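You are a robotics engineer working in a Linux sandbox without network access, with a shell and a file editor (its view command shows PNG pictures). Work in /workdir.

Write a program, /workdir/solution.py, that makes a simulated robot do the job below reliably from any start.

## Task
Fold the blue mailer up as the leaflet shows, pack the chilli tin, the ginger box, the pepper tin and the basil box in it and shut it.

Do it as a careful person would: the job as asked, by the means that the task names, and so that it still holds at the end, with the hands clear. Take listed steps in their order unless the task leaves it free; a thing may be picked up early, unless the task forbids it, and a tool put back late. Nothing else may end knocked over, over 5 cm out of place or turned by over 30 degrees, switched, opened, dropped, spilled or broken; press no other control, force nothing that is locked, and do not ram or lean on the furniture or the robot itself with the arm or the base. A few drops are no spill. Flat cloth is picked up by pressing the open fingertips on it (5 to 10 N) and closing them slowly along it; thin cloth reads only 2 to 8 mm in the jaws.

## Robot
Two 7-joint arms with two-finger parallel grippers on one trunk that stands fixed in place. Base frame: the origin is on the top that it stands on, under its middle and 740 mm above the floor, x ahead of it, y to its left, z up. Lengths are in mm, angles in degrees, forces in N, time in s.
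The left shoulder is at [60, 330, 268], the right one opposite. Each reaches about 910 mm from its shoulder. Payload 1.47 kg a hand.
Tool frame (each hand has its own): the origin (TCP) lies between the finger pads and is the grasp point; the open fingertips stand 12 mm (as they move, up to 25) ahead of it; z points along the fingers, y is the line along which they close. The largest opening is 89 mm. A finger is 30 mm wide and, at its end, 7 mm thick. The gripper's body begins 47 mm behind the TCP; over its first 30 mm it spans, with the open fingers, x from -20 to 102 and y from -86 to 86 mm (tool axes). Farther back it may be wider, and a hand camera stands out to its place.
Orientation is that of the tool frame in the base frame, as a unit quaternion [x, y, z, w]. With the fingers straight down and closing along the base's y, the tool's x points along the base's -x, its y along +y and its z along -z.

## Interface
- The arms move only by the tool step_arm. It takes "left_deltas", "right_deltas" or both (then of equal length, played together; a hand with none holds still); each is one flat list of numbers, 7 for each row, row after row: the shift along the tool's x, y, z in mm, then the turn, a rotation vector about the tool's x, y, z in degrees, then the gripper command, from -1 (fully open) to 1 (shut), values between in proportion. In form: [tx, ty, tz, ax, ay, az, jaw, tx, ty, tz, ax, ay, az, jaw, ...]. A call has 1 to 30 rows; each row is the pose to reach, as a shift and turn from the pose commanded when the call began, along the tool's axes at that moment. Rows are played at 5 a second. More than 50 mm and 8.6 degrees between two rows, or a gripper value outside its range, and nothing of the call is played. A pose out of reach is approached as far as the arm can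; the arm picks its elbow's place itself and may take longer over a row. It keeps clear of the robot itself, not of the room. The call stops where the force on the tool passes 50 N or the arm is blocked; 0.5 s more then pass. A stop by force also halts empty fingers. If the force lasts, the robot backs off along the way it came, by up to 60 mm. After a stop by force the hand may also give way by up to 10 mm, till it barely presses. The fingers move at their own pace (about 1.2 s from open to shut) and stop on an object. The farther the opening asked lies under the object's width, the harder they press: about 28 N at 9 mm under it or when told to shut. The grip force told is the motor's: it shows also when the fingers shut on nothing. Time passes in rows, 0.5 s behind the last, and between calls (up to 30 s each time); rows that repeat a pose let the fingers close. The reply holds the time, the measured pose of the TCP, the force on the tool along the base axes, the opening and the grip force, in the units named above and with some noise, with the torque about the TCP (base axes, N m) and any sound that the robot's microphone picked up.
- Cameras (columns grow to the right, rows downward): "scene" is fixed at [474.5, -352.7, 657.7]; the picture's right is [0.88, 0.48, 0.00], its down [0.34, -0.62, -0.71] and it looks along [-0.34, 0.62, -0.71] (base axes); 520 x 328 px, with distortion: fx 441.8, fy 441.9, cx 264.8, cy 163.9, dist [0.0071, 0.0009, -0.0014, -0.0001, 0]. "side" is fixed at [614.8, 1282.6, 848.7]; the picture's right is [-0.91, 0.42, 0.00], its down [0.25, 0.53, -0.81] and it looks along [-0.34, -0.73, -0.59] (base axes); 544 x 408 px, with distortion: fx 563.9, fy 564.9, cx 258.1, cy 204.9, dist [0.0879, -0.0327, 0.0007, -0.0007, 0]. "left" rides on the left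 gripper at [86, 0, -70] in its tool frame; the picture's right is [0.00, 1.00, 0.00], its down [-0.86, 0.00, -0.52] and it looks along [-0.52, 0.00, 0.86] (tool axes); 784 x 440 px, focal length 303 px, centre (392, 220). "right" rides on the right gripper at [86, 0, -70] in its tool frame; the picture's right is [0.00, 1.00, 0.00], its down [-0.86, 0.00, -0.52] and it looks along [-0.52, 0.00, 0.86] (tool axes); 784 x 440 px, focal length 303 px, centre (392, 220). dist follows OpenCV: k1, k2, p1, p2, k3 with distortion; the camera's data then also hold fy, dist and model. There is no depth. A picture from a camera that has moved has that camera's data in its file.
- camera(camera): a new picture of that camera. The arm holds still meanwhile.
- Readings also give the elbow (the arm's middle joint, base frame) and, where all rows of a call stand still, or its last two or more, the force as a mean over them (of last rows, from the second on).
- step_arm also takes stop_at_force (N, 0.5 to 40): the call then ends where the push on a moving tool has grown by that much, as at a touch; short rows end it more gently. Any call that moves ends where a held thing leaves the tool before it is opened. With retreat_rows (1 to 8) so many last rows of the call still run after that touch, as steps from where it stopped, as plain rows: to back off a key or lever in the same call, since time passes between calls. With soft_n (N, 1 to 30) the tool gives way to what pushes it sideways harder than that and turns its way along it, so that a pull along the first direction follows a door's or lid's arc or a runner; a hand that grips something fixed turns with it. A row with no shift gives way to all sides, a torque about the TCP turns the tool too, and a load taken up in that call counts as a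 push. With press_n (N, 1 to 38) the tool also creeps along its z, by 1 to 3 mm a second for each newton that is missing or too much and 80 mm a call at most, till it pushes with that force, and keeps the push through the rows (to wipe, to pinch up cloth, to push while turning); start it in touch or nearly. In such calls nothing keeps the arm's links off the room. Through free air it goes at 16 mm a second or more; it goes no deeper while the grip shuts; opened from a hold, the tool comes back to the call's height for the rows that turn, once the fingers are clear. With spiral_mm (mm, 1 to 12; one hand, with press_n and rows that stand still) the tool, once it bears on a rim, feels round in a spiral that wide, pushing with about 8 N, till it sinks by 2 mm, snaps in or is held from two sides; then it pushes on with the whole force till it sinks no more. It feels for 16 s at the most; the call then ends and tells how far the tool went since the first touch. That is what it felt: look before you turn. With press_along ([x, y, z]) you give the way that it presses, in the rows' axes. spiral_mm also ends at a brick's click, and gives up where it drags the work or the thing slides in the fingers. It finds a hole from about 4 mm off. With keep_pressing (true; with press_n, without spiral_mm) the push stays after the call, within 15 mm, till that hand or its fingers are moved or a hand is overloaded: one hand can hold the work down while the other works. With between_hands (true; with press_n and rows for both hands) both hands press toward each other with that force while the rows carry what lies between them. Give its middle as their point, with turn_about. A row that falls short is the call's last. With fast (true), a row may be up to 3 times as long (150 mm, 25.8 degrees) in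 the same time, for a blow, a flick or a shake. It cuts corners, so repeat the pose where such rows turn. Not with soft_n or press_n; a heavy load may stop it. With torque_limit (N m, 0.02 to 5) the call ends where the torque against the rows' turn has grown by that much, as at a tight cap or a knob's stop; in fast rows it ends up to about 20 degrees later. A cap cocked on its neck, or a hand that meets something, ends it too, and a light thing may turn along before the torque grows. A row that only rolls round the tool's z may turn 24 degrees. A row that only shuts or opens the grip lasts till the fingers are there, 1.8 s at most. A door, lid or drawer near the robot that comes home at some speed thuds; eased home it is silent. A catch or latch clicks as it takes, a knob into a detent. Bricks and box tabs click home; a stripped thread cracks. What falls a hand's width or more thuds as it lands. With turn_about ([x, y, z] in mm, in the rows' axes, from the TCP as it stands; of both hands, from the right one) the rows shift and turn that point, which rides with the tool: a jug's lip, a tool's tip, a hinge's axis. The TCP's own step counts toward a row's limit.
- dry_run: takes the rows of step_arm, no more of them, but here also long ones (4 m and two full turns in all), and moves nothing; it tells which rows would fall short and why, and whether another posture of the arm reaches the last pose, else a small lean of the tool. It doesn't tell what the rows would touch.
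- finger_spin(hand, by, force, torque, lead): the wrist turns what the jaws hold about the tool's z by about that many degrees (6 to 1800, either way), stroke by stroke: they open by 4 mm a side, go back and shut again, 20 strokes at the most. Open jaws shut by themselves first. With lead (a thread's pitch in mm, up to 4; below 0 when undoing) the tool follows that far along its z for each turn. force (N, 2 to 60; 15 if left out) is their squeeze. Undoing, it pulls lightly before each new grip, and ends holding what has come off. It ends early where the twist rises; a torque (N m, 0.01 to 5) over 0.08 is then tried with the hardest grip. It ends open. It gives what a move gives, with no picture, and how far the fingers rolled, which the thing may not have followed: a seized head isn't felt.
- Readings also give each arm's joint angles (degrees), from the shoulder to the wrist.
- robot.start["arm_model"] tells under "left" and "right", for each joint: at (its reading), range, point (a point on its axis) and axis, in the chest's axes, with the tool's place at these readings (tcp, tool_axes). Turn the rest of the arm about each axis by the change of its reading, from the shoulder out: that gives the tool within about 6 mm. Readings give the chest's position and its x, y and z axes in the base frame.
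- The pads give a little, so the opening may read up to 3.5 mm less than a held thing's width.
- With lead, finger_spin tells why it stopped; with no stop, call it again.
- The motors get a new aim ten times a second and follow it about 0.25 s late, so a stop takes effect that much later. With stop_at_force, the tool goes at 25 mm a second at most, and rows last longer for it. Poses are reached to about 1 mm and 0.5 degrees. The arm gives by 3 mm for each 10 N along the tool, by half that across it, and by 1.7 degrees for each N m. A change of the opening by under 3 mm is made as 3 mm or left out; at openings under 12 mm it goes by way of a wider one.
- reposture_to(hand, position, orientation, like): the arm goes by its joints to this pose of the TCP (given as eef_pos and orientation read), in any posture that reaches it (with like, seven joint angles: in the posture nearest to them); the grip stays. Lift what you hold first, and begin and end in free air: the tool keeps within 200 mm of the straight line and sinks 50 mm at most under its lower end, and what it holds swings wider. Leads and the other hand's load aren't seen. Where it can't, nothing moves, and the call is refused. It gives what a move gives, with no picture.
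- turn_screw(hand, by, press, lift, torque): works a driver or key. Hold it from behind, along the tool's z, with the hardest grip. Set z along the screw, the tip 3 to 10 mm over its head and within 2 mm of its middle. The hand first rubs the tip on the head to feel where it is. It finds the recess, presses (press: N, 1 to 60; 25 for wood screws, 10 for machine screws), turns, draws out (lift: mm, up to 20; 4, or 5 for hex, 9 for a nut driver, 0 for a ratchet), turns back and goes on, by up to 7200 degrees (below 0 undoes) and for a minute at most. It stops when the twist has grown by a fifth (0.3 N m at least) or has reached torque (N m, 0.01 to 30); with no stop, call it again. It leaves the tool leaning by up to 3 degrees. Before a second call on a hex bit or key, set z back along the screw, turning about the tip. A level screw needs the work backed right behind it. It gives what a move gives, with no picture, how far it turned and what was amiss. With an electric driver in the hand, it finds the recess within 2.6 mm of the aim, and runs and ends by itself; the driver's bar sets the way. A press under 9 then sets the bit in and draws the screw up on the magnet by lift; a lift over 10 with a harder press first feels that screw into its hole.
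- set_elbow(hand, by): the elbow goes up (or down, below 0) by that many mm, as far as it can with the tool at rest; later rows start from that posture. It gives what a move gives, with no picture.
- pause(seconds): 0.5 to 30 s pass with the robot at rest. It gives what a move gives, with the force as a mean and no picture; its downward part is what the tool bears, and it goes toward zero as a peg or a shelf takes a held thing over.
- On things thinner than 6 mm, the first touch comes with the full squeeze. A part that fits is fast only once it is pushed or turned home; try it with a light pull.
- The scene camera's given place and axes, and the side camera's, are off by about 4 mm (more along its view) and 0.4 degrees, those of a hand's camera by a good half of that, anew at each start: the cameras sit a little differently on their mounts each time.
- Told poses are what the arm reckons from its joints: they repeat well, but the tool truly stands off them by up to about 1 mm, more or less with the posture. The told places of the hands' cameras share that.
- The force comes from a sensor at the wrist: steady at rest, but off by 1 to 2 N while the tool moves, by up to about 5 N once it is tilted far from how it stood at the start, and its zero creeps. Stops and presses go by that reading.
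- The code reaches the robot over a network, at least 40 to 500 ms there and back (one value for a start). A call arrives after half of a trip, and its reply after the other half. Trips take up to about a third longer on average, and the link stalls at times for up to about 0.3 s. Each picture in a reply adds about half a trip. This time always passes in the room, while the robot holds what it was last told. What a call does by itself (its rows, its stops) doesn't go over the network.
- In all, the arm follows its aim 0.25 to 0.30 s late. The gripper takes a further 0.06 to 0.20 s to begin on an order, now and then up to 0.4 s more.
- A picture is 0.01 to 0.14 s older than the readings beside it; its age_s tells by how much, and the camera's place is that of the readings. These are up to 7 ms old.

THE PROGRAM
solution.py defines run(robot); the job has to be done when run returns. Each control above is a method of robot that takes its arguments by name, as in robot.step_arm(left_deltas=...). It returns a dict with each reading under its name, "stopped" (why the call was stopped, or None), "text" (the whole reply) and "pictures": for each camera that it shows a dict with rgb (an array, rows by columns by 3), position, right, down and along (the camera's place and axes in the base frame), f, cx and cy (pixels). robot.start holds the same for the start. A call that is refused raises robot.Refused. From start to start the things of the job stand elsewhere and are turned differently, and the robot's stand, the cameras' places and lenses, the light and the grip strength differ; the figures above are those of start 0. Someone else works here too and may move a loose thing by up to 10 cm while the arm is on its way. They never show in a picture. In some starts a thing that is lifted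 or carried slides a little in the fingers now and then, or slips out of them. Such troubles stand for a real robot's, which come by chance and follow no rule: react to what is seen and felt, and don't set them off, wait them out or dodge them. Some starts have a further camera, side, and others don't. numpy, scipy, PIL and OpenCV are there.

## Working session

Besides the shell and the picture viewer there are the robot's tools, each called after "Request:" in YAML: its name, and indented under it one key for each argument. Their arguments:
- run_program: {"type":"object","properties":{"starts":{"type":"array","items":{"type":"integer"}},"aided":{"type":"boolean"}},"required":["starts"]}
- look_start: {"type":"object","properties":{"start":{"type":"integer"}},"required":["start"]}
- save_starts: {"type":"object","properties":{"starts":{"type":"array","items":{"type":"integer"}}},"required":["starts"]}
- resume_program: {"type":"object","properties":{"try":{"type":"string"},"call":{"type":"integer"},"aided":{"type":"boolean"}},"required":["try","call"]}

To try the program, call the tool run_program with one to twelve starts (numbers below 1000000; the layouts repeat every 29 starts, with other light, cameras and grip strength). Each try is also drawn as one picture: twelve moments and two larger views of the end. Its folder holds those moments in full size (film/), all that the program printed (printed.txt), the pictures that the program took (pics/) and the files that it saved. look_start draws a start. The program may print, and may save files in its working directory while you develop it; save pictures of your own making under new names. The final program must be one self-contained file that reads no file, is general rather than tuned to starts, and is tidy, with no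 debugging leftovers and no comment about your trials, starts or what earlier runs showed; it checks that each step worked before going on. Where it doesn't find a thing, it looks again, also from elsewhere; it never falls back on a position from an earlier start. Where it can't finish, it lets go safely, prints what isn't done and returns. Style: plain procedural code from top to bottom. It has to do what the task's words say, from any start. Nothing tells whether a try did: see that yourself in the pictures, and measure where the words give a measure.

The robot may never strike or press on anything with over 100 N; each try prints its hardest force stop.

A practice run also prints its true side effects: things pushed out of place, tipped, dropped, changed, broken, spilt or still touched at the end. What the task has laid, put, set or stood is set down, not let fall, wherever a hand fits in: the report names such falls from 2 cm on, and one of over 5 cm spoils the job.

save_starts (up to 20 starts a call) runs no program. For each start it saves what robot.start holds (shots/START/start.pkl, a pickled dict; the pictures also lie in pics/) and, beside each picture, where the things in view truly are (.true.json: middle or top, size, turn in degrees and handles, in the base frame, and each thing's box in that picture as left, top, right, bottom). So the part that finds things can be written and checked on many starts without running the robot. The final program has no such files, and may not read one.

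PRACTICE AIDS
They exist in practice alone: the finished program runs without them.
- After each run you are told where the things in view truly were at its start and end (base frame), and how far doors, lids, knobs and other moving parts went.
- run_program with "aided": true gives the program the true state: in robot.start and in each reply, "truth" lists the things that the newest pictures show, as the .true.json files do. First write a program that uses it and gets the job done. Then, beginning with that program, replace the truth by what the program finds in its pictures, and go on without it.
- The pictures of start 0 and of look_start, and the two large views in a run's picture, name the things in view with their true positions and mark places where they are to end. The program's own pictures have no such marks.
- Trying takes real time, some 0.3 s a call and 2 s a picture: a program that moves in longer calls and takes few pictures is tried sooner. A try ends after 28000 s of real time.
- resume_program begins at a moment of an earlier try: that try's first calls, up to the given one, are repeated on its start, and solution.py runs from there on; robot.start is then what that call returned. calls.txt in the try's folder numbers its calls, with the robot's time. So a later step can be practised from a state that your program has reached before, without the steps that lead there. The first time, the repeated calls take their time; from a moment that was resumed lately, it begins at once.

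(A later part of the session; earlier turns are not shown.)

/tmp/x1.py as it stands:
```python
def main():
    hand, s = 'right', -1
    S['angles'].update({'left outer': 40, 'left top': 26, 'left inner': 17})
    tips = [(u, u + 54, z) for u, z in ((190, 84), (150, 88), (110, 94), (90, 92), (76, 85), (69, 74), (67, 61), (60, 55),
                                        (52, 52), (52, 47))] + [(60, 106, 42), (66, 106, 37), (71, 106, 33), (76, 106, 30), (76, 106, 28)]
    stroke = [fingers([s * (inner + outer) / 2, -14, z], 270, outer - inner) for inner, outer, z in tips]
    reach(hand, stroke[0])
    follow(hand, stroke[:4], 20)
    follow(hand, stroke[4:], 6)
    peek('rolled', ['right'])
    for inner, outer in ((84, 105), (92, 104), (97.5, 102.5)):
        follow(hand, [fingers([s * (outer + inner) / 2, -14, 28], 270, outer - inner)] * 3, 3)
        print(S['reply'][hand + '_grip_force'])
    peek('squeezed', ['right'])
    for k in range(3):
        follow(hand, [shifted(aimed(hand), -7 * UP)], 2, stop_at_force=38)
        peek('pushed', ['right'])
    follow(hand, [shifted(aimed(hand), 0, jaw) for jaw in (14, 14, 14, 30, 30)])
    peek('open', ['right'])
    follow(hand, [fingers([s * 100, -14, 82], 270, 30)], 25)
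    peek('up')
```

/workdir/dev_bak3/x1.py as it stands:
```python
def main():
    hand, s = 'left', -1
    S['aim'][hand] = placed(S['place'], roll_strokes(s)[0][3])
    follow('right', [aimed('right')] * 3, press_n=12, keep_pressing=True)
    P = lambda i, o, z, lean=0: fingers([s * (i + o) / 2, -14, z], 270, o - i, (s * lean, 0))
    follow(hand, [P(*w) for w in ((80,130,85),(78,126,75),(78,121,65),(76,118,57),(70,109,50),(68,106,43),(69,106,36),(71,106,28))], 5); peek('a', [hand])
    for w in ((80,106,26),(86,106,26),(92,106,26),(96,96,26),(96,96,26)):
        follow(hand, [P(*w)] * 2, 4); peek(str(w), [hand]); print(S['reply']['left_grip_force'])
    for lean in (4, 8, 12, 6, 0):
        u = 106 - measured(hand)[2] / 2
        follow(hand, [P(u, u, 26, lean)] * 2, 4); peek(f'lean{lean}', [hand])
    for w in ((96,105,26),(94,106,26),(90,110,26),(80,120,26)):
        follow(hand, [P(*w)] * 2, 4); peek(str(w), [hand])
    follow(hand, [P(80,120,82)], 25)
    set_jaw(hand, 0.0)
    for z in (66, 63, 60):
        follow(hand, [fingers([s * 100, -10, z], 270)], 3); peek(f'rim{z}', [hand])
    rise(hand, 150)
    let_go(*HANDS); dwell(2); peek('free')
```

```bash
cd /workdir && cat dev/steps.py
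```

```text
# ---------------------------------------------------------------- the steps of the job
# Each takes the number of its attempt, and raises Failed unless it has seen or felt that it worked.

def lookouts(hand, attempt):
    """Poses high over the table from which a hand's camera looks all round, the nearest first."""
    way, bearing = np.sign(polar(hand, S['aim'][hand])[5] + 0.01), (30 - 25 * (attempt % 2)) * (-1 if hand == 'left' else 1)
    return [from_polar(hand, [270, bearing, 335 - S['shoulder'][hand][2], 0, 0, way * roll], 0.0) for roll in (135, 45, -45, -135)]


def look_round(attempt):
    """Pictures all round from both hands, and from the fixed cameras."""
    views = []
    for hand in HANDS:
        set_jaw(hand, 0.0)
        rise(hand, 335)
    for hand in sorted(HANDS, key=lambda hand: -gap(arm_balls(hand, arc(hand, S['aim'][hand], lookouts(hand, attempt)[0], 60)),
                                                    arm_balls(OTHER[hand], [S['aim'][OTHER[hand]]]))):
        if not swing(hand, lookouts(hand, attempt)[0]):
            hurry(hand, arc(hand, S['aim'][hand], lookouts(hand, attempt)[0], 60))
    for hand in HANDS:
        for k, pose in enumerate(lookouts(hand, attempt)):
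            if k and not swing(hand, pose):
                hurry(hand, arc(hand, S['aim'][hand], pose, 60))
            dwell(0.5)
            views += pictures([hand])
    return views + pictures(['scene', 'side'])


def survey(attempt):
    """Find the blank, the table and the spices, and how the cameras sit on their mounts."""
    views = pictures(S['mounts']) + look_round(attempt)
    S['place'] = fit(views, search(views, (300, 0, 0), (400, 600, 180)), S['angles'], {})[0]
    shown, matched = agreement(views, S['place'], S['angles'])
    require(matched > max(200, shown / 3), 'the blank is not in sight')
    set_casts(views)
    S['place'] = fit(views, S['place'], S['angles'], {}, (8, 6, 4, 3, 3), list(S['mounts']))[0]
    map_room([view for view in views if view['name'] in HANDS])
    spots = table_spots(np.zeros(3), 1000)
    for name in SPICES:
        place, clarity = find_spice(views, name, spots[mapped('clear', spots) < 5, :2], 26)
        if clarity > CLEARLY:
            S['spices'][name] = place
    keep_survey(views)  # DEV


def raise_front(attempt):
    """Fold the front wall so far over that it springs back to nearly upright."""
    task = front_lift()
    hand, hold, (k,) = prepare(task, back_crease(front_grips()) if S['angles']['back'] < 12 else back_fold())
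    stroke = task[0][0][k]
    let_go(*HANDS)
    press_down(OTHER[hand], hold, 28)
    if S['angles']['front'] < 12:
        lift_edge(hand, stroke[0], np.array([0, -1, 0]), (16, 14, 18)[attempt % 3], 38)
        see({'front': 18})
        require(S['angles']['front'] > 7, 'the front wall has stayed flat')
    first = int(max(S['angles']['front'] - 30, 0) // 6)
    reach(hand, shifted(stroke[first], [0, -8, 0]))
    follow(hand, stroke[first + 1:], 10, 8)
    dwell(2)
    follow(hand, stroke[:7:-2] + [shifted(stroke[7], [0, -8, 35])], 25, 8)
    let_go(*HANDS)
    see({'front': 79})
    require(S['angles']['front'] > 62, 'the front wall has not stayed up')


def crease_back(attempt):
    """Break in the back wall's crease by tilting the floor up against it."""
    hand, hold, (k,) = prepare(back_crease(front_grips()), front_lift(), back_fold())
    pinch_front(hand, front_grips()[k])
    stroke = back_crease([aimed(hand)])[0][0][0]
    press_down(OTHER[hand], hold, 20)
    follow(hand, stroke, 15)
    dwell(2)
    follow(hand, stroke[:-7:-1], 20)
    let_go(OTHER[hand])
    S['angles']['back'] = 31
    if not watch(OTHER[hand], arm_balls(hand, [placed(S['place'], pose) for pose in stroke])):
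        rise(OTHER[hand], 125)
    follow(hand, stroke[-7::-1], 20)
    S['front at rest'] -= 16
    see({'back': 31})
    require(S['angles']['back'] > 20, 'the back wall has stayed flat')


def raise_back(attempt):
    hand, hold, (k,) = prepare(back_fold())
    stroke = back_fold(147 + 3 * min(attempt, 2))[0][0][k]
    let_go(*HANDS)
    press_down(OTHER[hand], hold, 22)
    reach(hand, shifted(stroke[0], [0, 25, 0]))
    follow(hand, stroke, 25)
    dwell(4)
    follow(hand, stroke[::-2][:8], 49)
    see({'back': 76})
    let_go(*HANDS)
    require(S['angles']['back'] > 65, 'the back wall has not stayed up')


def fold_ears(attempt, s, next_task):
    hand, hold, choice = prepare(ear_fold(s), next_task)
    go_ahead(hand, ear_strokes(s, 1)[0][0], hold)
    pinch_front(OTHER[hand], hold)
    for k, end, name in zip(choice, (1, -1), (SIDES[s] + ' back ear', SIDES[s] + ' front ear')):
        if S['angles'][name] < 72:
            fold_over(hand, ear_strokes(s, end, 156 + 3 * min(attempt, 2))[k], 3)
            rise(hand, 125)
            see({name: 84})
            require(S['angles'][name] >= 72, 'the %s has not stayed in' % name)


def raise_strip(attempt, s, next_task):
    """Break in the three creases of a side wall."""
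    hand, hold, (k,) = prepare(strip_lift(s), next_task)
    stroke = strip_strokes(s)[k]
    go_ahead(hand, shifted(stroke[0], [s * 20, 0, 0]), hold)
    pinch_front(OTHER[hand], hold)
    outer, top, inner = (SIDES[s] + part for part in (' outer', ' top', ' inner'))
    if on_panel(S['angles'], inner, s * 234, 0)[2] < 14:
        lift_edge(hand, stroke[0], np.array([s, 0, 0]), (10, 12, 9)[attempt % 3], 46)
    reach(hand, shifted(stroke[0], [s * 8, 0, 0]))
    follow(hand, stroke[1:], 15, 8)
    dwell(2)
    follow(hand, [shifted(stroke[-4], 25 * UP), shifted(stroke[-8], [s * 25, 0, 10])], 35)
    rise(hand, 170)
    see({outer: 42, top: 30, inner: 11})
    require(on_panel(S['angles'], inner, s * 234, 0)[2] > 92, 'the %s wall has not stayed up' % SIDES[s])


def roll_in(hand, s):
    """Roll a side wall in over the ears, squeeze it flat and stroke its tabs into their slots."""
    (stroke,) = roll_strokes(s)
    reach(hand, stroke[0])
    follow(hand, stroke[:4], 20)
    S['clicks'] = 0
    follow(hand, stroke[4:], 6)
    S['angles'].update({SIDES[s] + part: 55 for part in (' outer', ' top', ' inner')})
    # The tabs scrape over the floor; where they stick, rocking the grip outward eases them on.
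    for lean in (0, 10, 10, 12, 12, 12):
        if measured(hand)[2] > 11.5:
            middle = [s * max(105.5 - measured(hand)[2] / 2, 98), -14, 11]
            follow(hand, [fingers(middle, 270, 0.0, (s * angle, 0)) for angle in (lean, lean, 0, 0)])
    flat = 7 < measured(hand)[2] <= 11.5
    follow(hand, [fingers([s * 100.5, -14, z], 270, 8.0) for z in (11, 11, 11, 3, 3)], 2.5)
    peek('slid', [hand])  # DEV
    follow(hand, [fingers([s * 100, -14, 6], 270, jaw) for jaw in (14, 14, 40, 40)])
    follow(hand, [fingers([s * 100, -14, 95], 270, 40)], 25)
    require(flat, 'the %s wall has not rolled in' % SIDES[s])
    if S['clicks'] < 2:
        set_jaw(hand, 0.0)
        follow(hand, [fingers([s * 100, -10, z], 270) for z in (74, 56)], 4, stop_at_force=22)
        set_jaw(hand, 30.0)
    rise(hand, 170)
    require(S['clicks'], 'the tabs of the %s wall have not clicked home' % SIDES[s])
    S['angles'].update({SIDES[s] + part: 90 for part in (' outer', ' top', ' inner', ' back ear', ' front ear')}, front=89, back=89)
    S['front at rest'] = 89


def roll_first_wall(attempt, s):
    """While the other hand keeps the front and back walls upright by their far ears, roll one side wall in."""
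    task = first_wall(s)
    hand, hold, (k, _) = prepare(task)
    pinch_front(hand, task[0][0][k][0])
    stroke = min(brace_strokes(-s), key=lambda stroke: distance(stroke[-1], hold))
    reach(OTHER[hand], stroke[0])
    see()
    follow(OTHER[hand], stroke, 3, 3)
    for newtons in (10, 16):
        bear_down(OTHER[hand], newtons)
    see({'back': 90})
    require(S['angles']['back'] > 84, 'the back wall has not come upright')
    let_go(hand)
    see({'front': 88})
    require(S['angles']['front'] > 80, 'the front wall has not stayed upright')
    roll_in(hand, s)
    let_go(*HANDS)
    see({'front': 89, 'back': 89})
    require(min(S['angles']['front'], S['angles']['back']) > 81, 'the %s wall does not hold' % SIDES[s])


def roll_second_wall(attempt, s):
    hand, hold, _ = prepare(second_wall(s))
    go_ahead(hand, roll_strokes(s)[0][0], hold)
    pinch_front(OTHER[hand], hold)
    roll_in(hand, s)
    see({SIDES[s] + ' outer': 90})
    require(S['angles'][SIDES[s] + ' outer'] > 82, 'the %s wall does not hold' % SIDES[s])


def table_spots(middle, radius):
    spots = middle * [1, 1, 0] + np.mgrid[-radius:radius:7, -radius:radius:7, 0:1].reshape(3, -1).T
    return spots[mapped('table', spots) > -10]


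def spice_grips(name):
    """The two ways of gripping a spice where it was last seen."""
    place = S['spices'][name]
    bottom = 4 * (mapped('clear', place[:3] * [1, 1, 0]) < 0)
    return [shifted(placed(place[:3] + half * UP, spice_grip(SPICES[name][0])), bottom * UP) for half in (0, 180)]


def pick_room(hand, grip):
    return min(arm_room(hand, *shifted(grip, 60 * UP, OPEN))[1], 20)


def pick(hand, name, roll):
    """Take a spice, by the grip that needs the least turn of the wrist to come to a given roll."""
    length = SPICES[name][0]
    for _ in range(3):
        grip = max(spice_grips(name), key=lambda grip: pick_room(hand, grip) - abs(polar(hand, grip)[5] - roll) / 20)
        if distance(S['aim'][hand], shifted(grip, 45 * UP)) < 15:
            break
        travel(hand, shifted(grip, 45 * UP, OPEN))
        set_jaw(hand, OPEN)
        place, clarity = find_spice(pictures([hand]), name, table_spots(grip[0], 130)[:, :2], S['spices'].pop(name)[3])
        audit_spice(name, place, clarity)  # DEV
        require(clarity > CLEARLY, 'the %s is not where it was' % name)
        S['spices'][name] = place
    resync(hand)
    move(hand, [shifted(grip, 22 * UP, OPEN)] * 2)
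    require(not move(hand, [shifted(grip, 0, OPEN)], 6, stop_at_force=6), 'the fingers met the ' + name)
    move(hand, [shifted(grip, 0, length - 14)] * 3)
    S['hold'][hand] = 'spice'
    del S['spices'][name]
    hurry(hand, between(S['aim'][hand], shifted(grip, 30 * UP, length - 14), 10, 8))
    require(abs(measured(hand)[2] - length) < 5, 'the %s is not in the fingers' % name)


def pack(attempt, name):
    length = SPICES[name][0]
    if name not in S['spices']:
        place, clarity = find_spice(look_round(attempt), name, table_spots(np.zeros(3), 1000)[:, :2], 24)
        require(clarity > CLEARLY, 'the %s is not in sight' % name)
        S['spices'][name] = place
    rooms = {hand: max(pick_room(hand, grip) for grip in spice_grips(name)) for hand in HANDS}
    print('   pick rooms', rooms)  # DEV
    hand = prepare(packing(), wing_fold(1), wing_fold(-1), closing(), workers=[hand for hand in HANDS if rooms[hand] > max(rooms.values()) - 5])[0]
    let_go(*HANDS)
    grip = shifted(slot(*SLOTS[name], length), 0, length - 14)
    pick(hand, name, polar(hand, placed(S['place'], grip))[5])
    reach(hand, shifted(grip, [0, -20 - grip[0][1], 75]))
    require(abs(measured(hand)[2] - length) < 5, 'the %s has left the fingers' % name)
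    follow(hand, [shifted(grip, 75 * UP), shifted(grip, 30 * UP)], 20)
    follow(hand, [shifted(grip, -UP)], 5, stop_at_force=5)
    require(aimed(hand)[0][2] < grip[0][2] + 10, 'the %s does not go down to the floor' % name)
    S['hold'][hand] = None
    follow(hand, [shifted(aimed(hand), 0, length + 4)] * 2)
    follow(hand, [shifted(aimed(hand), 16 * UP)])
    S['packed'].append(name)
    if SLOTS[name][0] > 0:
        stroke = nudge(SLOTS[name][1])
        follow(hand, [shifted(stroke[-1], 16 * UP)])
        set_jaw(hand, 0.0)
        follow(hand, [shifted(stroke[0], 16 * UP)] * 2 + stroke, 25)
    rise(hand, 150)
    place, clarity = find_spice(pictures([hand]), name, table_spots(to_world(S['place'], np.zeros(3)), 100)[:, :2], 25)
    audit_spice(name, place, clarity)  # DEV


def fold_wing(attempt, s):
    name = SIDES[s] + ' wing'
    hand, hold, (k,) = prepare(wing_fold(s), *[wing_fold(-s)] * int(S['angles'][SIDES[-s] + ' wing'] < 45), closing())
    stroke = wing_strokes(s, 152 + 3 * min(attempt, 2))[k]
    let_go(hand)
    go_ahead(hand, stroke[0], hold)
    pinch_flap(OTHER[hand], hold)
    fold_over(hand, stroke, 3)
    see({name: 81})
    require(S['angles'][name] > 72, 'the %s has not stayed in' % name)


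def hold_rim():
    """Pin the mailer down by a side wall for the work on its lid. Returns the other hand and the numbers of its strokes."""
    if 'press' not in S['hold'].values():
        hand, hold, choice = prepare(closing())
        let_go(*HANDS)
        press_down(OTHER[hand], hold, 20)
        for _ in range(2):
            move(OTHER[hand], [shifted(S['aim'][OTHER[hand]], force(OTHER[hand]) * [0.45, 0.45, 0])] * 2)
        see()
        S['closing'] = hand, choice
    return S['closing']


def tip_flap(attempt):
    hand, (k, _, _) = hold_rim()
    pinch_flap(hand, closing()[0][0][k][0])
    grip = aimed(hand)
    follow(hand, [tipped(grip, angle) for angle in steps(0, 50, 6)], 20, 6.5)
    dwell(1.5)
    follow(hand, [tipped(grip, angle) for angle in steps(50, 26, 7)], 20, 8)
    let_go(hand)
    see({'flap': 24})
    require(S['angles']['flap'] > 14, 'the flap has stayed straight')


def fold_flap(attempt):
    hand, (_, k, _) = hold_rim()
    stroke = flap_strokes(S['angles'], 126 + 4 * min(attempt, 2))[k]
    reach(hand, shifted(stroke[0], 20 * UP))
    follow(hand, stroke)
    dwell(1.5)
    follow(hand, stroke[:4:-1] + [shifted(stroke[4], 30 * UP)], 12)
    see({'lid': 0, 'flap': 69})
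    require(S['angles']['flap'] > 55, 'the flap has not stayed down')


def shut_lid(attempt):
    hand, (_, _, k) = hold_rim()
    stroke = shut_strokes(S['angles'])[k]
    camera = heading(stroke[0][1][:, 0])
    if S['angles']['lid'] < 72:
        reach(hand, shifted(stroke[0], 20 * UP))
        follow(hand, stroke)
        rise(hand, 150)
        S['angles'].update({'flap': 95, 'left wing': 89, 'right wing': 89})
        see({'lid': 84})
        require(S['angles']['lid'] >= 72, 'the flap has not gone in')
    reach(hand, fingers([0, -42, 110], camera))
    follow(hand, [fingers([0, -42, 58], camera)], 5, stop_at_force=9)
    dwell(3)
    rise(hand, 150)
    let_go(*HANDS)
    for hand in HANDS:
        watch(hand, mailer_balls())
    S['angles']['flap'] = 90
    see({'lid': 90})
    require(S['angles']['back'] + S['angles']['lid'] > 176, 'the lid has not stayed shut')


def recover():
    """After a mishap: let go, lift the hands clear and see how the mailer stands."""
    S['waiting'] = None
    for hand in HANDS:
        if S['hold'][hand] == 'spice':
            S['hold'][hand] = None
        if 'place' in S:
            let_go(hand)
        if 1.2 < measured(hand)[2] < 14:
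            set_jaw(hand, 40.0)
        rise(hand, 170)
    for hand in HANDS if 'place' in S else ():
        watch(hand, mailer_balls())


def do(step, *details):
    """Do a step, in a few attempts if need be."""
    for attempt in range(3):
        try:
            note(step.__name__, attempt, details)  # DEV
            if attempt and step is not survey:
                see({name: angle for name, angle in S['angles'].items() if name != 'floor'})
            return step(attempt, *details)
        except (Failed, S['robot'].Refused) as trouble:
            print('%s: %s' % (step.__name__.replace('_', ' '), trouble))
            recover()
    raise Failed(step.__name__.replace('_', ' '))


def main():
    do(survey)
    do(raise_front)
    do(crease_back)
    do(raise_front)
    do(raise_back)
    s = S.setdefault('first side', max(SIDES, key=lambda s: best_way(S['place'], ear_fold(s), HANDS)[0]))
    do(fold_ears, s, strip_lift(s))
    do(raise_strip, s, ear_fold(-s))
    do(fold_ears, -s, first_wall(s))
    do(roll_first_wall, s)
    do(raise_strip, -s, second_wall(-s))
    do(roll_second_wall, -s)
    for name in SPICES:
        do(pack, name)
    for s in SIDES:
        do(fold_wing, s)
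    do(tip_flap)
    do(fold_flap)
    do(shut_lid)
```

```bash
cd /workdir && cat dev/ops.py
```

```text
# ---------------------------------------------------------------- travelling

def mailer_balls(places=None):
    points = points_at(S['place'][None] if places is None else places, mailer_points(S['angles'])).reshape(-1, 3)
    return np.float32(np.c_[points, np.full(len(points), 8.0)])


def arm_balls(hand, poses):
    return arm_room(hand, *stacked(poses))[0].reshape(-1, 4)


def path_rooms(hand, poses):
    """For each of some poses, the room that a hand's arm has: in itself, beside the other arm, beside the mailer and over it."""
    balls, room, _ = arm_room(hand, *stacked(poses))
    if S['hold'][hand] == 'spice':
        balls[:, :2, 3] += 15
        room = np.minimum(room, np.maximum(mapped('table', balls[:, 0]) / 4 - 10, -10))
    other, mailer = arm_balls(OTHER[hand], [S['aim'][OTHER[hand]]]), mailer_balls()
    return np.stack([room + 20, gap(balls, other), gap(balls[:, 2:-4], mailer) + 10, gap(balls[:, :2], mailer) + 8], 1)


def route(hand, start, end):
    """The lowest way round the shoulder from over one pose to over another: its spare room and its stops."""
    tight, best = path_rooms(hand, [start, end]) + [-3, -3, -3, 99], None
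    for _, height, aside, out in sorted((height + 4 * abs(aside) + abs(out) + 100 * bool(aside or out), height, aside, out)
                                        for height in (80, 125, 170, 230, 295, 345) for aside in (0, 20, -20, 45, -45)
                                        for out in (0, 90, -90, -250)):
        above, over = (at_height(pose, max(height, pose[0][2])) for pose in (start, end))
        away = [np.maximum(polar(hand, pose) + [out, aside, 0, 0, 0, 0], [235] + [-999] * 5) for pose in (above, over) if out or aside]
        stops = [above] + [from_polar(hand, q, end[2]) for q in away] + [over]
        poses = [shifted(p, 0, max(start[2], end[2])) for first, last in zip(stops, stops[1:]) for p in arc(hand, first, last, 30)]
        apart = np.array([[distance(at_height(pose, 0), at_height(other, 0)) for other in (start, end)] for pose in poses])
        room = (path_rooms(hand, poses) - np.minimum((tight + apart[..., None] / 8).min(1), 20)).min()
        if best is None or room > best[0] + 3:
            best = room, stops
        if best[0] >= -3:
            break
    return best


def swing(hand, pose):
    """Go to a raised pose by the joints, which brings the elbow straight up again. Tells whether it went."""
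    try:
        S['reply'] = S['robot'].reposture_to(hand=hand, position=pose[0].tolist(), like=posture(hand, *pose[:2])[2].tolist(),
                                             orientation=Rotation.from_matrix(pose[1]).as_quat().tolist())
    except S['robot'].Refused as refusal:
        print('   refused', hand, refusal, polar(hand, pose), S['reply'][hand + '_joint angles'])  # DEV
        return False
    S['aim'][hand] = (measured(hand) if S['reply']['stopped'] else pose)[:2] + S['aim'][hand][2:]
    require(not (S['reply']['stopped'] and S['hold'][hand]), S['reply']['stopped'])
    return not S['reply']['stopped']


def hurry(hand, poses):
    stopped = move(hand, poses) if S['hold'][hand] else move(hand, poses, 140, 25, fast=True)
    require(not stopped, stopped)


def go(hand, pose):
    """Take a hand over everything to a pose of the base frame."""
    resync(hand)
    start = S['aim'][hand]
    if distance(start, pose) < 22:
        hurry(hand, [pose])
        return
    room, stops = route(hand, start, pose)
    if room < -3 or len(stops) > 2: print('   route', hand, round(room), *[p[0] for p in stops])  # DEV
    require(room > -40, 'the %s arm has no clear way' % hand)
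    up = between(start, stops[0], 90, 8) + stops[:1] if stops[0][0][2] > start[0][2] + 1 else []
    change = abs(polar(hand, pose) - polar(hand, start))
    if abs(S['reply'][hand + '_joint angles'][2]) + change[1] / 2 + change[5] / 4 > 30:
        hurry(hand, up[:-1])
        up = []
        while len(stops) > 1 and swing(hand, stops[1]):
            stops = stops[1:]
    across = [p for first, last in zip(stops, stops[1:]) for p in arc(hand, first, last, 80)]
    hurry(hand, up + across + across[-1:] + between(stops[-1], pose, 60, 8))
    require(distance(measured(hand), pose) < 12, 'the %s arm fell short' % hand)


def watch(hand, avoid):
    """Take a free hand to a spot on its own side that is clear of some balls and from which its camera sees the mailer.

    Tells whether it had a clear way to one.
    """
    middle, start, shoulder = to_world(S['place'], [0, 30, 0]), S['aim'][hand], S['shoulder'][hand]
    poses = [from_polar(hand, [radius, bearing, z - shoulder[2], 0, 0,
                               np.clip(wrap(heading(shoulder + turn(UP, bearing) @ [radius, 0, 0] - middle) - bearing), -150, 150)], start[2])
             for radius in (230, 300, 380, 470) for bearing in range(-84, 85, 12) for z in (220, 345)]
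    balls, room, roll = arm_room(hand, *stacked(poses))
    things = np.vstack([avoid, mailer_balls(), arm_balls(OTHER[hand], [shifted(S['aim'][OTHER[hand]], z * UP) for z in (0, 100, 200)])])
    room, spots = np.minimum(room + 30, [gap(arm, things) for arm in balls]), stacked(poses)[0]
    cost = (20 * np.maximum(55 - room, 0) + 0.6 * np.linalg.norm(spots - start[0], axis=1)
            + 3 * np.maximum(110 - spots[:, 1] * np.sign(shoulder[1]), 0)
            + np.maximum(np.linalg.norm(spots - middle, axis=1), 330) + 0.5 * abs(roll - S['reply'][hand + '_joint angles'][6]))
    for k in np.argsort(cost)[[0, 1, 2, 3, 5, 8, 12, 17]]:
        if route(hand, start, poses[k])[0] >= -6:
            go(hand, poses[k])
            return True
    return False


def make_way(hand, avoid):
    """Clear a free hand from some balls; where the other hand hems it in, that one draws back first."""
    if S['hold'][hand] or S['waiting'] == hand or gap(arm_balls(hand, [S['aim'][hand]]), avoid) > 30 or watch(hand, avoid):
        return
    print('   hemmed', hand)  # DEV
    require(not S['hold'][OTHER[hand]], 'the %s arm is hemmed in' % hand)
    home = from_polar(hand, [330, 0, 0, 0, 0, 0], 0.0)
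    watch(OTHER[hand], arm_balls(hand, arc(hand, at_height(S['aim'][hand], home[0][2]), home, 60)))
    watch(hand, avoid)


def travel(hand, pose):
    """Go to a pose of the base frame; the other hand makes way unless it holds something."""
    start = S['aim'][hand]
    room, stops = route(hand, start, pose)
    if room < -3 or len(stops) > 2 or path_rooms(hand, [pose])[0, 1] < 15:
        height = max(170, start[0][2], pose[0][2])
        make_way(OTHER[hand], arm_balls(hand, arc(hand, at_height(start, height), at_height(pose, height), 60) + [pose]))
    if S['waiting'] == hand:
        S['waiting'] = None
    go(hand, pose)


def rise(hand, height):
    resync(hand)
    if S['aim'][hand][0][2] < height - 1:
        hurry(hand, between(S['aim'][hand], at_height(S['aim'][hand], height), 90, 8))


def set_jaw(hand, jaw):
    """Open or shut empty fingers and wait for them."""
    for _ in range(3):
        if abs(measured(hand)[2] - jaw) > 3:
            move(hand, [shifted(S['aim'][hand], 0, jaw)])
    S['aim'][hand] = shifted(S['aim'][hand], 0, jaw)


def dwell(seconds):
    """Let a crease set."""
    S['reply'] = S['robot'].pause(seconds=seconds)


# ---------------------------------------------------------------- looking at the mailer

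def support(views, place, angles, panels):
    shown, matched = agreement(views, place, angles, panels)
    return max(matched - 2.3 * (shown - matched), 0)


def measure(views, place, expected):
    """Fit the mailer near a place. The panels in expected are tried at other angles too. Returns place, angles and whether they are sure."""
    angles = dict(S['angles'], **expected)
    slack = {name: 12 if name in expected else 3 for name in PANELS if name in expected or abs(angles[name]) > 5 or name in ('lid', 'flap')}
    place, angles, spread = fit(views, place, angles, slack)
    for name in expected:
        family = [other for other in PANELS if name in (other, PANELS[other][0], PANELS.get(PANELS[other][0], [None])[0])]
        trials = [angles] + [dict(angles, **{name: angle}) for angle in range(0, 120, 4)]
        best = max(trials, key=lambda trial: support(views, place, trial, family) + 10 * (trial is angles))
        if best is not angles:
            place, angles, spread = fit(views, place, best, slack)
    shown, matched = agreement(views, place, angles)
    sure = spread < 2 and matched > max(60, 0.55 * shown)
    DBG['q'] = ['s%.1f %d/%d' % (spread, matched, shown)] + ['%d/%d' % agreement(views, place, angles, [name])[::-1] for name in expected if len(expected) < 5]  # DEV
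    return place, angles, sure


def see(expected={}):
    """Measure the mailer's place and folds, from other viewpoints too if need be. expected holds the angles that have just changed."""
    for attempt in range(4):
        views = pictures(S['mounts'])
        place, angles, sure = measure(views, S['place'], expected)
        place, angles, sure = audit(views, expected, place, angles, sure)  # DEV
        if not sure:
            place, angles, sure = measure(views, search(views, S['place'], (130, 130, 45)), expected)
        if sure:
            S['place'], S['angles'] = place, angles
            return views
        free = [hand for hand in HANDS if not S['hold'][hand]]
        for hand in free[attempt % 2:][:1] or free:
            watch(hand, np.r_[S['aim'][hand][0], 20][None])
    raise Failed('the mailer cannot be made out')


# ---------------------------------------------------------------- hands at the mailer

def aimed(hand):
    """The commanded pose of a hand in the mailer's frame."""
    tcp, axes, jaw = S['aim'][hand]
    return to_mailer(S['place'], tcp), turn(UP, -S['place'][2]) @ axes, jaw


def reach(hand, pose):
    """Bring a hand down to a pose of the mailer's frame; if the mailer lies loose, make sure that it is still there."""
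    target = placed(S['place'], pose)
    travel(hand, target)
    if not S['hold'][OTHER[hand]]:
        see()
        require(distance(placed(S['place'], pose), target) < 20, 'the mailer has moved')
        travel(hand, placed(S['place'], pose))
    if not S['hold'][hand]:
        set_jaw(hand, pose[2])
    resync(hand)


def follow(hand, poses, mm=8, degrees=4, **options):
    """Move through poses of the mailer's frame. Only a touch that was asked for may stop that."""
    stopped = move(hand, [placed(S['place'], pose) for pose in poses], mm, degrees, **options)
    require(not stopped or 'as was asked' in stopped, stopped)
    return stopped


def let_go(*hands):
    for hand in hands:
        hold, S['hold'][hand], grip = S['hold'][hand], None, aimed(hand)
        if hold == 'press':
            follow(hand, [shifted(grip, 22 * UP)], 12)
        elif hold == 'front':
            follow(hand, [spread(grip, jaw) for jaw in (16, 30, 45, 60, 72, 72)], 15)
            set_jaw(hand, 72)
            rise(hand, 125)
            S['angles']['front'] = S['front at rest']
            if not S['hold'][OTHER[hand]]:
                S['place'] = S['place'] + turn(UP, S['place'][2])[:, 1] * (89 - S['front at rest']) / 3
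        elif hold == 'flap':
            set_jaw(hand, 42)
            follow(hand, [shifted(grip, -65 * grip[1][:, 2], 42)], 45)


def go_ahead(hand, pose, hold):
    """Where the other hand, at its hold, would bar a hand's way to a pose, send the hand ahead to wait over that."""
    other, over = OTHER[hand], placed(S['place'], shifted(pose, 20 * UP))
    aim, S['aim'][other] = S['aim'][other], placed(S['place'], hold)
    room, S['aim'][other] = route(hand, S['aim'][hand], over)[0], aim
    if room < -10:
        print('   ahead', hand, round(room))  # DEV
        let_go(*HANDS)
        travel(hand, over)
        S['waiting'] = hand


def bear_down(hand, newtons):
    """Press straight down, and keep pressing while the other hand works."""
    follow(hand, [aimed(hand)] * 5, press_n=newtons, press_along=(-aimed(hand)[1][2]).tolist(), keep_pressing=True)
    S['hold'][hand] = 'press'


def press_down(hand, pose, newtons):
    """Pin the card to the table with the fingertips."""
    reach(hand, shifted(pose, 25 * UP))
    follow(hand, [shifted(pose, z * UP) for z in np.r_[14, steps(4, -newtons / 5, 4)]], 12)
    bear_down(hand, newtons)
    require(force(hand)[2] > newtons / 2 and distance(measured(hand), placed(S['place'], pose)) < 12, 'the card is not pinned down')


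def holding(hand, hold, grip):
    return S['hold'][hand] == hold and distance(aimed(hand), grip) < 16


def squeeze(hand, hold):
    """Wait till the fingers have shut on a wall."""
    for _ in range(4):
        opening = measured(hand)[2]
        move(hand, [S['aim'][hand]] * 2)
        if measured(hand)[2] > opening - 1:
            break
    S['hold'][hand] = hold
    require(1.2 < measured(hand)[2] < 12, 'the fingers have no hold on the ' + hold)


def pinch_front(hand, grip):
    """Take the front wall, unless the hand has it there already; the outer finger sets it upright."""
    if not holding(hand, 'front', grip):
        let_go(*HANDS)
        wide = 28 + 62.5 * cos(S['angles']['front'] - 6)
        reach(hand, shifted(spread(grip, wide), 50 * UP))
        S['front at rest'] = S['angles']['front']
        require(not follow(hand, [spread(grip, wide)], 15, stop_at_force=8), 'the fingers met the top of the front wall')
        follow(hand, [spread(grip, jaw) for jaw in steps(wide, 0, 14)], 15)
        squeeze(hand, 'front')
        follow(hand, [shifted(grip, -1.5 * UP)])
        S['angles']['front'] = 88
        see()


def pinch_flap(hand, grip):
    """Take the upright flap where it stands, unless the hand has it there already."""
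    if not holding(hand, 'flap', grip):
        let_go(hand)
        over = shifted(grip, [0, on_panel(S['angles'], 'flap', 0, 280)[1] - grip[0][1], 0], 50)
        reach(hand, shifted(over, 62 * UP))
        require(not follow(hand, [over], 20, stop_at_force=6), 'the fingers met the top of the flap')
        follow(hand, [grip] * 3)
        squeeze(hand, 'flap')
        see()


def touch_table(hand, pose):
    """Set the shut fingertips lightly on the table."""
    reach(hand, shifted(pose, 20 * UP))
    follow(hand, [shifted(pose, z * UP) for z in np.r_[14, 8, 4, steps(2, -7, 1.5)]], stop_at_force=3)


def lift_edge(hand, edge, way, newtons, last):
    """Get a flat panel off the table: push on its cut edge, carry it up by friction and let the crease set a little."""
    touch_table(hand, shifted(edge, 6 * way))
    start = shifted(aimed(hand), -3 * way)
    follow(hand, [start] * 6 + [shifted(start, 62.5 * (way * (cos(a) - 1) + UP * sin(a))) for a in steps(0, last, last / 18)],
           press_n=newtons, press_along=(-edge[1].T @ way).tolist())
    dwell(1.5)
    follow(hand, [shifted(aimed(hand), (62.5 * (1 - cos(last)) + 0.7 * newtons + 8) * way)], 12)
    resync(hand)
    follow(hand, [at_height(shifted(edge, 8 * way), aimed(hand)[0][2]), shifted(edge, 8 * way)], 12)


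def fold_over(hand, stroke, seconds):
    """Lead a panel round its crease, let that set and go back the same way."""
    reach(hand, stroke[0])
    follow(hand, stroke, 12, 8)
    dwell(seconds)
    follow(hand, stroke[:0:-2] + stroke[:1], 30, 8)


# ---------------------------------------------------------------- moving the mailer

def push(hand, grip, places):
    """Slide the flat blank through some places by a finger at its edge."""
    out = unit(BLANK_MIDDLE - to_mailer(places[0], to_world(places[1], BLANK_MIDDLE)))
    make_way(OTHER[hand], arm_balls(hand, [placed(place, grip) for place in places]))
    touch_table(hand, shifted(grip, 6 * out))
    grip = at_height(grip, measured(hand)[0][2] + 0.2)
    stopped = move(hand, [placed(place, grip) for place in places], 8, 4)
    S['place'] = places[-1]
    follow(hand, [shifted(aimed(hand), 6 * out), shifted(aimed(hand), 6 * out + 20 * UP)])
    rise(hand, 170)
    require(not stopped, stopped)
    see()


def carry(hand, grip, places):
    """Slide the mailer through some places by its front wall."""
    if not holding(hand, 'front', grip):
        let_go(*HANDS)
    make_way(OTHER[hand], np.vstack([arm_balls(hand, [placed(place, grip) for place in places]), mailer_balls(places)[::5]]))
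    pinch_front(hand, grip)
    poses = [placed(place, at_height(aimed(hand), grip[0][2])) for place in places[1:]]
    stopped = move(hand, poses + [poses[-1], shifted(poses[-1], -1.5 * UP)], 25, 6)
    S['place'] = places[-1]
    require(not stopped, stopped)
    see()


def prepare(*tasks, workers=HANDS):
    """Bring the mailer to where the first task, and if possible the others, can be done. Returns its worker, hold and strokes' numbers."""
    flat = S['angles']['front'] < 30
    for _ in range(8):
        room, worker, hold, choice = best_way(S['place'], tasks[0], workers)
        legs = room < AMPLE and (plan_pushes(tasks[0]) if flat else plan_carry(tasks, workers))
        if not legs:
            break
        for hand, grip, places in legs:
            miss = S['place'] - places[0]
            if np.linalg.norm([miss[0], miss[1], 3 * wrap(miss[2])]) < 15:
                (push if flat else carry)(hand, grip, places + miss)
    print('   plan', round(room), worker, hold and (hold[0], round(heading(hold[1][:, 0]))), choice)  # DEV
    require(room > -12 and not legs, 'the arms have no room at the mailer')
    return worker, hold, choice
```

```bash
cd /workdir && cat dev/strokes.py dev/x1.py
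```

```text
# ---------------------------------------------------------------- strokes and holds, in the mailer's frame

def floor_holds(us, vs, cameras=(0, 90, 180, 270)):
    return [fingers([u, v, 3], camera) for u in us for v in vs for camera in cameras]


def leaning_holds(spots, lean=15):
    """Shut fingers that press on the card with a corner. Each spot is u, v and the heading toward which the hand leans."""
    return [fingers([u - 15 * cos(way), v - 15 * sin(way), 3 + 15 * sin(lean)], way + half, 0.0, (lean * cos(way), lean * sin(way)))
            for u, v, way in spots for half in (0, 180)]


def front_grips(us=(-72, -40, 40, 72)):
    return [fingers([u, -61.5, 30], camera) for u in us for camera in (0, 180)]


def spread(grip, jaw):
    """A grip on the front wall, opened outward: the inner finger stays near the wall's foot."""
    return shifted(grip, [0, min(0, 8 - jaw / 2), tip_length(jaw) - tip_length(0)], jaw)


def raising(crease, way, length, camera, angles, below=18, leans=0):
    """Poses in which the fingers' narrow side carries the free edge of a panel round its crease; the hand may lean outward."""
    way, poses = np.array([way[0], way[1], 0.0]), []
    for angle, radius, lean in np.broadcast(angles, length, leans):
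        along, out, finger = (way * cos(a) + UP * sin(a) for a in (angle, angle - 90, max(angle, 90 - lean)))
        point = np.array([crease[0], crease[1], 1.5]) + 1.5 * out + radius * along - below * finger
        poses.append(touching([point[0], point[1], max(point[2], 1)], -way, camera, lean * way[:2]))
    return poses


def front_lift(last=146):
    angles = np.r_[0, steps(18, last, 6)]
    strokes = [raising((u, -61.5), (0, -1), np.interp(angles, [0, 18, 66, 120], [62.5, 58.5, 62.5, 69]), camera, angles,
                       leans=np.interp(angles, [30, 130], [0, 26])) for u in (-28, 28) for camera in (90, 270)]
    holds = floor_holds((-45, 0, 45), (44,), (0, 180)) + floor_holds((-45, 0, 45), (40,), (90,))
    return [strokes], holds, ['front', 'left front ear', 'right front ear']


def back_crease(grips):
    strokes = [[shifted(grip, [0, 123 * (1 - cos(a)), 123 * sin(a)], 0.0) for a in steps(0, 72, 6)] for grip in grips]
    holds = leaning_holds([(s * u, 108, 90 - s * way) for s in SIDES for u, way in ((30, 0), (70, 45), (80, 75))])
    return [strokes], floor_holds((-70, 0, 70), (103,), (0, 90, 180)) + holds[::2], list(PANELS)


def back_fold(last=147):
    strokes = [raising((u, 61.5), (0, 1), 239, camera, steps(22, last, 6), 30) for u in (-50, 0, 50) for camera in (90, 270)]
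    return [strokes], floor_holds((214,), (0,), (0,)) + floor_holds((-214,), (0,), (180,)), ['flap', 'left wing', 'right wing']


def ear_strokes(s, end, last=156):
    """end is -1 for the front ear and 1 for the back one, where the hand leans out from under the lid."""
    strokes = []
    for camera in [90 - 90 * s] + ([270 + 45 * s, 270] if end < 0 else []):
        stroke, axes = [], turn(UP, camera)
        for angle in steps(0, last, 8):
            along, out = np.array([s * cos(angle), -end * sin(angle), 0]), np.array([s * sin(angle), end * cos(angle), 0])
            lean = (s * np.interp(angle, [65, 115], [30, 0]), -np.interp(angle, [20, 90, 146], [0, 10, 18])) if end > 0 else (0, 0)
            corner = axes @ ([15, 12, 0] * np.tanh((4 * out + along * (angle < 20)) @ axes))
            stroke.append(fingers([s * 100, end * 62.5 + 1, 22] + 41 * along + 1.5 * out + corner, camera, 0.0, lean))
        lead = [[s * 35, 32, 0], [0, 25, 0]] if end > 0 else [[0, -14, 0]]
        strokes.append([shifted(stroke[0], by) for by in lead] + stroke)
    return strokes


def strip_strokes(s):
    """The shut fingers raise the side strip and lay its end over."""
    strokes = []
    for camera in (0, 180):
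        stroke = []
        for angle in np.r_[0, steps(6, 96, 5)]:
            stroke += raising((s * 103.2, -10), (s, 0), np.interp(angle, [0, 6, 30, 70], [130.8, 127, 120, 122]), camera, [angle],
                              np.interp(angle, [25, 70], [11, 22]))
        strokes.append(stroke + [fingers([s * (115 - 44 * sin(a)), -10, 70 + 38 * cos(a)], camera) for a in steps(24, 84, 12)])
    return strokes


def roll_strokes(s):
    """The inner finger strokes the raised strip down over the ears, the outer one keeps the outer wall upright."""
    tips = [(188, 242, 84), (150, 204, 88), (110, 164, 94), (90, 144, 92), (80, 130, 85), (78, 126, 75), (78, 121, 65), (76, 118, 57),
            (70, 109, 50), (68, 106, 43), (69, 106, 34), (71, 106, 24), (74, 106, 12), (80, 106, 11), (86, 106, 11)]
    return [[fingers([s * (inner + outer) / 2, -14, z], 270, outer - inner) for inner, outer, z in tips]]


def brace_strokes(s):
    """The rear fingertip draws a back ear down, and so the back wall up, till the front fingertip is on the front ear."""
    points = [[s * 102, 45 + radius * cos(angle + 40), 0.9 + radius * sin(angle + 40)]
              for angle, radius in ((70, 80), (70, 71), (70, 68), (71, 66.5), (75, 66.5), (80, 66.5), (85, 66.5), (88, 66.5))]
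    return [[fingers(point, camera, 20, (0, -2)) for point in points] for camera in (0, 180)]


def flap_grips(us=(-64, 64)):
    return [fingers([u, 64, 193], camera) for u in us for camera in (0, 180)]


def wing_strokes(s, last=146):
    strokes = []
    for camera in (270 + 40 * s, 270 + 85 * s):
        stroke, axes = [], turn(UP, camera)
        for angle in steps(0, last, 8):
            along, out = np.array([s * cos(angle), -sin(angle), 0]), np.array([s * sin(angle), cos(angle), 0])
            lean = s * np.interp(angle, [60, 120], [16, 4]), -np.interp(angle, [20, 90, 140], [0, 10, 18])
            corner = axes @ ([15, 10, 0] * np.tanh((4 * out + along * (angle < 20)) @ axes))
            stroke.append(fingers([s * 92, 63, 132] + 41 * along + 1.5 * out + corner, camera, 0.0, lean))
        strokes.append([shifted(stroke[0], by) for by in ([s * 20, 25, 0], [0, 18, 0])] + stroke)
    return strokes


def tipped(grip, angle):
    """A grip on the upright flap, tipped forward about its crease."""
    fold, crease = turn([1, 0, 0], angle), np.array([0, 64, 184.5])
    return crease + fold @ (grip[0] - crease), fold @ grip[1], grip[2]


def flap_strokes(angles, last=126):
    """The ends of the shut fingers lead the flap's edge down round its crease."""
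    points = [on_panel(dict(angles, flap=angle), 'flap', 0, 300.5 - 15 * (angle > 90), 0) - [0, 15 * (angle > 90), 0]
              for angle in steps(angles['flap'], last, 6)]
    return [[fingers(point + [u, 0, 0], camera) for point in points] for u in (-15, 15) for camera in (90, 270)]


def rim_holds():
    """Shut fingertips on top of a side wall, clear of the lid."""
    return [fingers([s * 113, -22, 62], 90 - 90 * s, 0.0, (s * 14, 0)) for s in SIDES]


def astride(u, camera, lid, flap, lean=0, slack=0):
    """Open fingers astride the flap's crease: the front fingertip on the flap, the rear one on the lid."""
    angles, across = dict(back=89, lid=lid, flap=flap), np.array([0, cos(lean), sin(lean)])
    front, normal = on_panel(angles, 'flap', u, 286, 0), panel_frames(angles)['lid'][0][:, 2]
    jaw = (on_panel(angles, 'lid', u, 200, 0) - front) @ normal / (across @ normal) + slack
    return fingers(front + across * jaw / 2, camera, jaw, (0, -lean))


def shut_strokes(angles, flap=107):
    """Astride the crease, the fingers fold the flap under and lead it in behind the front wall."""
    first = angles['back'] + angles['lid'] - 89
    states = [(first, angle, 0, 14) for angle in steps(angles['flap'] - 10, flap, 8)]
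    states += [(lid, flap, max(0, lid - 46), np.interp(lid, [first, 10], [14, 0])) for lid in steps(first, 67, 4)]
    strokes = []
    for camera in (0, 180):
        stroke = [astride(0, camera, *state) for state in states]
        strokes.append(stroke + [fingers([0, -62 + stroke[-1][2] / 2, 70], camera, stroke[-1][2])])
    return strokes


SLOTS = {'chilli tin': (25, 31, 0), 'ginger box': (-36.5, 31, 5), 'pepper tin': (25, -25, 0), 'basil box': (-36.5, -25, 5)}


def spice_grip(length):
    """The grip across a spice's length, in a frame under its middle; the hand leans away from the lid."""
    return fingers([0, -6, 11], 270, length, (0, -9))


def slot(u, v, tilt, length):
    """That grip at a place on the mailer's floor, tilted about the spice's right end to clear the left wall."""
    tcp, axes, jaw = spice_grip(length)
    tip, end = turn([0, 1, 0], tilt), np.array([length / 2, 0, 0])
    return tip @ (tcp - end) + end + [u, v, 3], tip @ axes, jaw


def nudge(v, us=(-30, -20, -12, -4, 4, 10, 13, 13, 4)):
    """The shut fingers push a tin along to the right wall."""
    return [fingers([u, v, 18], 270, 0.0, (0, -9)) for u in us]


def ear_fold(s):
    return [ear_strokes(s, 1), ear_strokes(s, -1)], front_grips((-72 * s, -40 * s)), []


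def strip_lift(s):
    return [strip_strokes(s)], front_grips((-72 * s, -40 * s)), [SIDES[s] + ' inner']


def first_wall(s):
    return [[[grip] for grip in front_grips((72 * s, 40 * s))], roll_strokes(s)], [stroke[-1] for stroke in brace_strokes(-s)], []


def second_wall(s):
    return [roll_strokes(s)], front_grips((-72 * s, -40 * s)), []


def packing():
    return [[[slot(*SLOTS[name], SPICES[name][0]) for name in SPICES]]], [], []


def wing_fold(s):
    return [wing_strokes(s)], flap_grips((-64 * s,)), []


def closing():
    return [[[tipped(grip, angle) for angle in steps(0, 50, 6)] for grip in flap_grips((-64, 0, 64))],
            flap_strokes(dict(back=89, flap=24)), shut_strokes(dict(back=89, lid=0, flap=69))], rim_holds(), []
def main():
    hand = [h for h in HANDS if not S['hold'][h]][0]; s = S['first side']
    P = lambda i, o, z, lean=0: fingers([s * (i + o) / 2, -14, z], 270, o - i, (s * lean, 0))
    Q = lambda jaw, z, lean=0: fingers([s * 100, -14, z], 270, jaw, (s * lean, 0))
    reach(hand, P(188,242,84))
    follow(hand, [P(*w) for w in ((150,204,88),(110,164,94),(90,144,92))], 20)
    follow(hand, [P(*w) for w in ((78,128,85),(73,122,76),(71,118,66))], 6)
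    bear_down(OTHER[hand], 5)
    follow(hand, [P(*w) for w in ((68,112,57),(66,107,48),(69,106,38),(72,106,28),(74,106,14))], 6); peek('b')
    follow(hand, [P(*w) for w in ((80,106,14),(86,106,14),(92,106,14),(99,99,14),(99,99,14),(99,99,14))], 6); peek('c', [hand])
    follow(hand, [Q(0, 5)], 2); peek('d', [hand])
    follow(hand, [Q(0, -2)], 2); peek('d2', [hand])
    follow(hand, [Q(0, 8)], 4)
    for jaw in (8, 6, 4):
        if S['clicks']: break
        follow(hand, [Q(20, 8)] * 2 + [Q(20, 30)] + [Q(jaw, 30)] * 3, 12); peek(f'j{jaw}', [hand])
        follow(hand, [Q(jaw, 3)], 3); peek(f'k{jaw}', [hand])
    follow(hand, [Q(14, 6)] * 2 + [Q(40, 6)] * 2, 3); peek('e', [hand])
    rise(hand, 150); let_go(*HANDS); peek('f')
```

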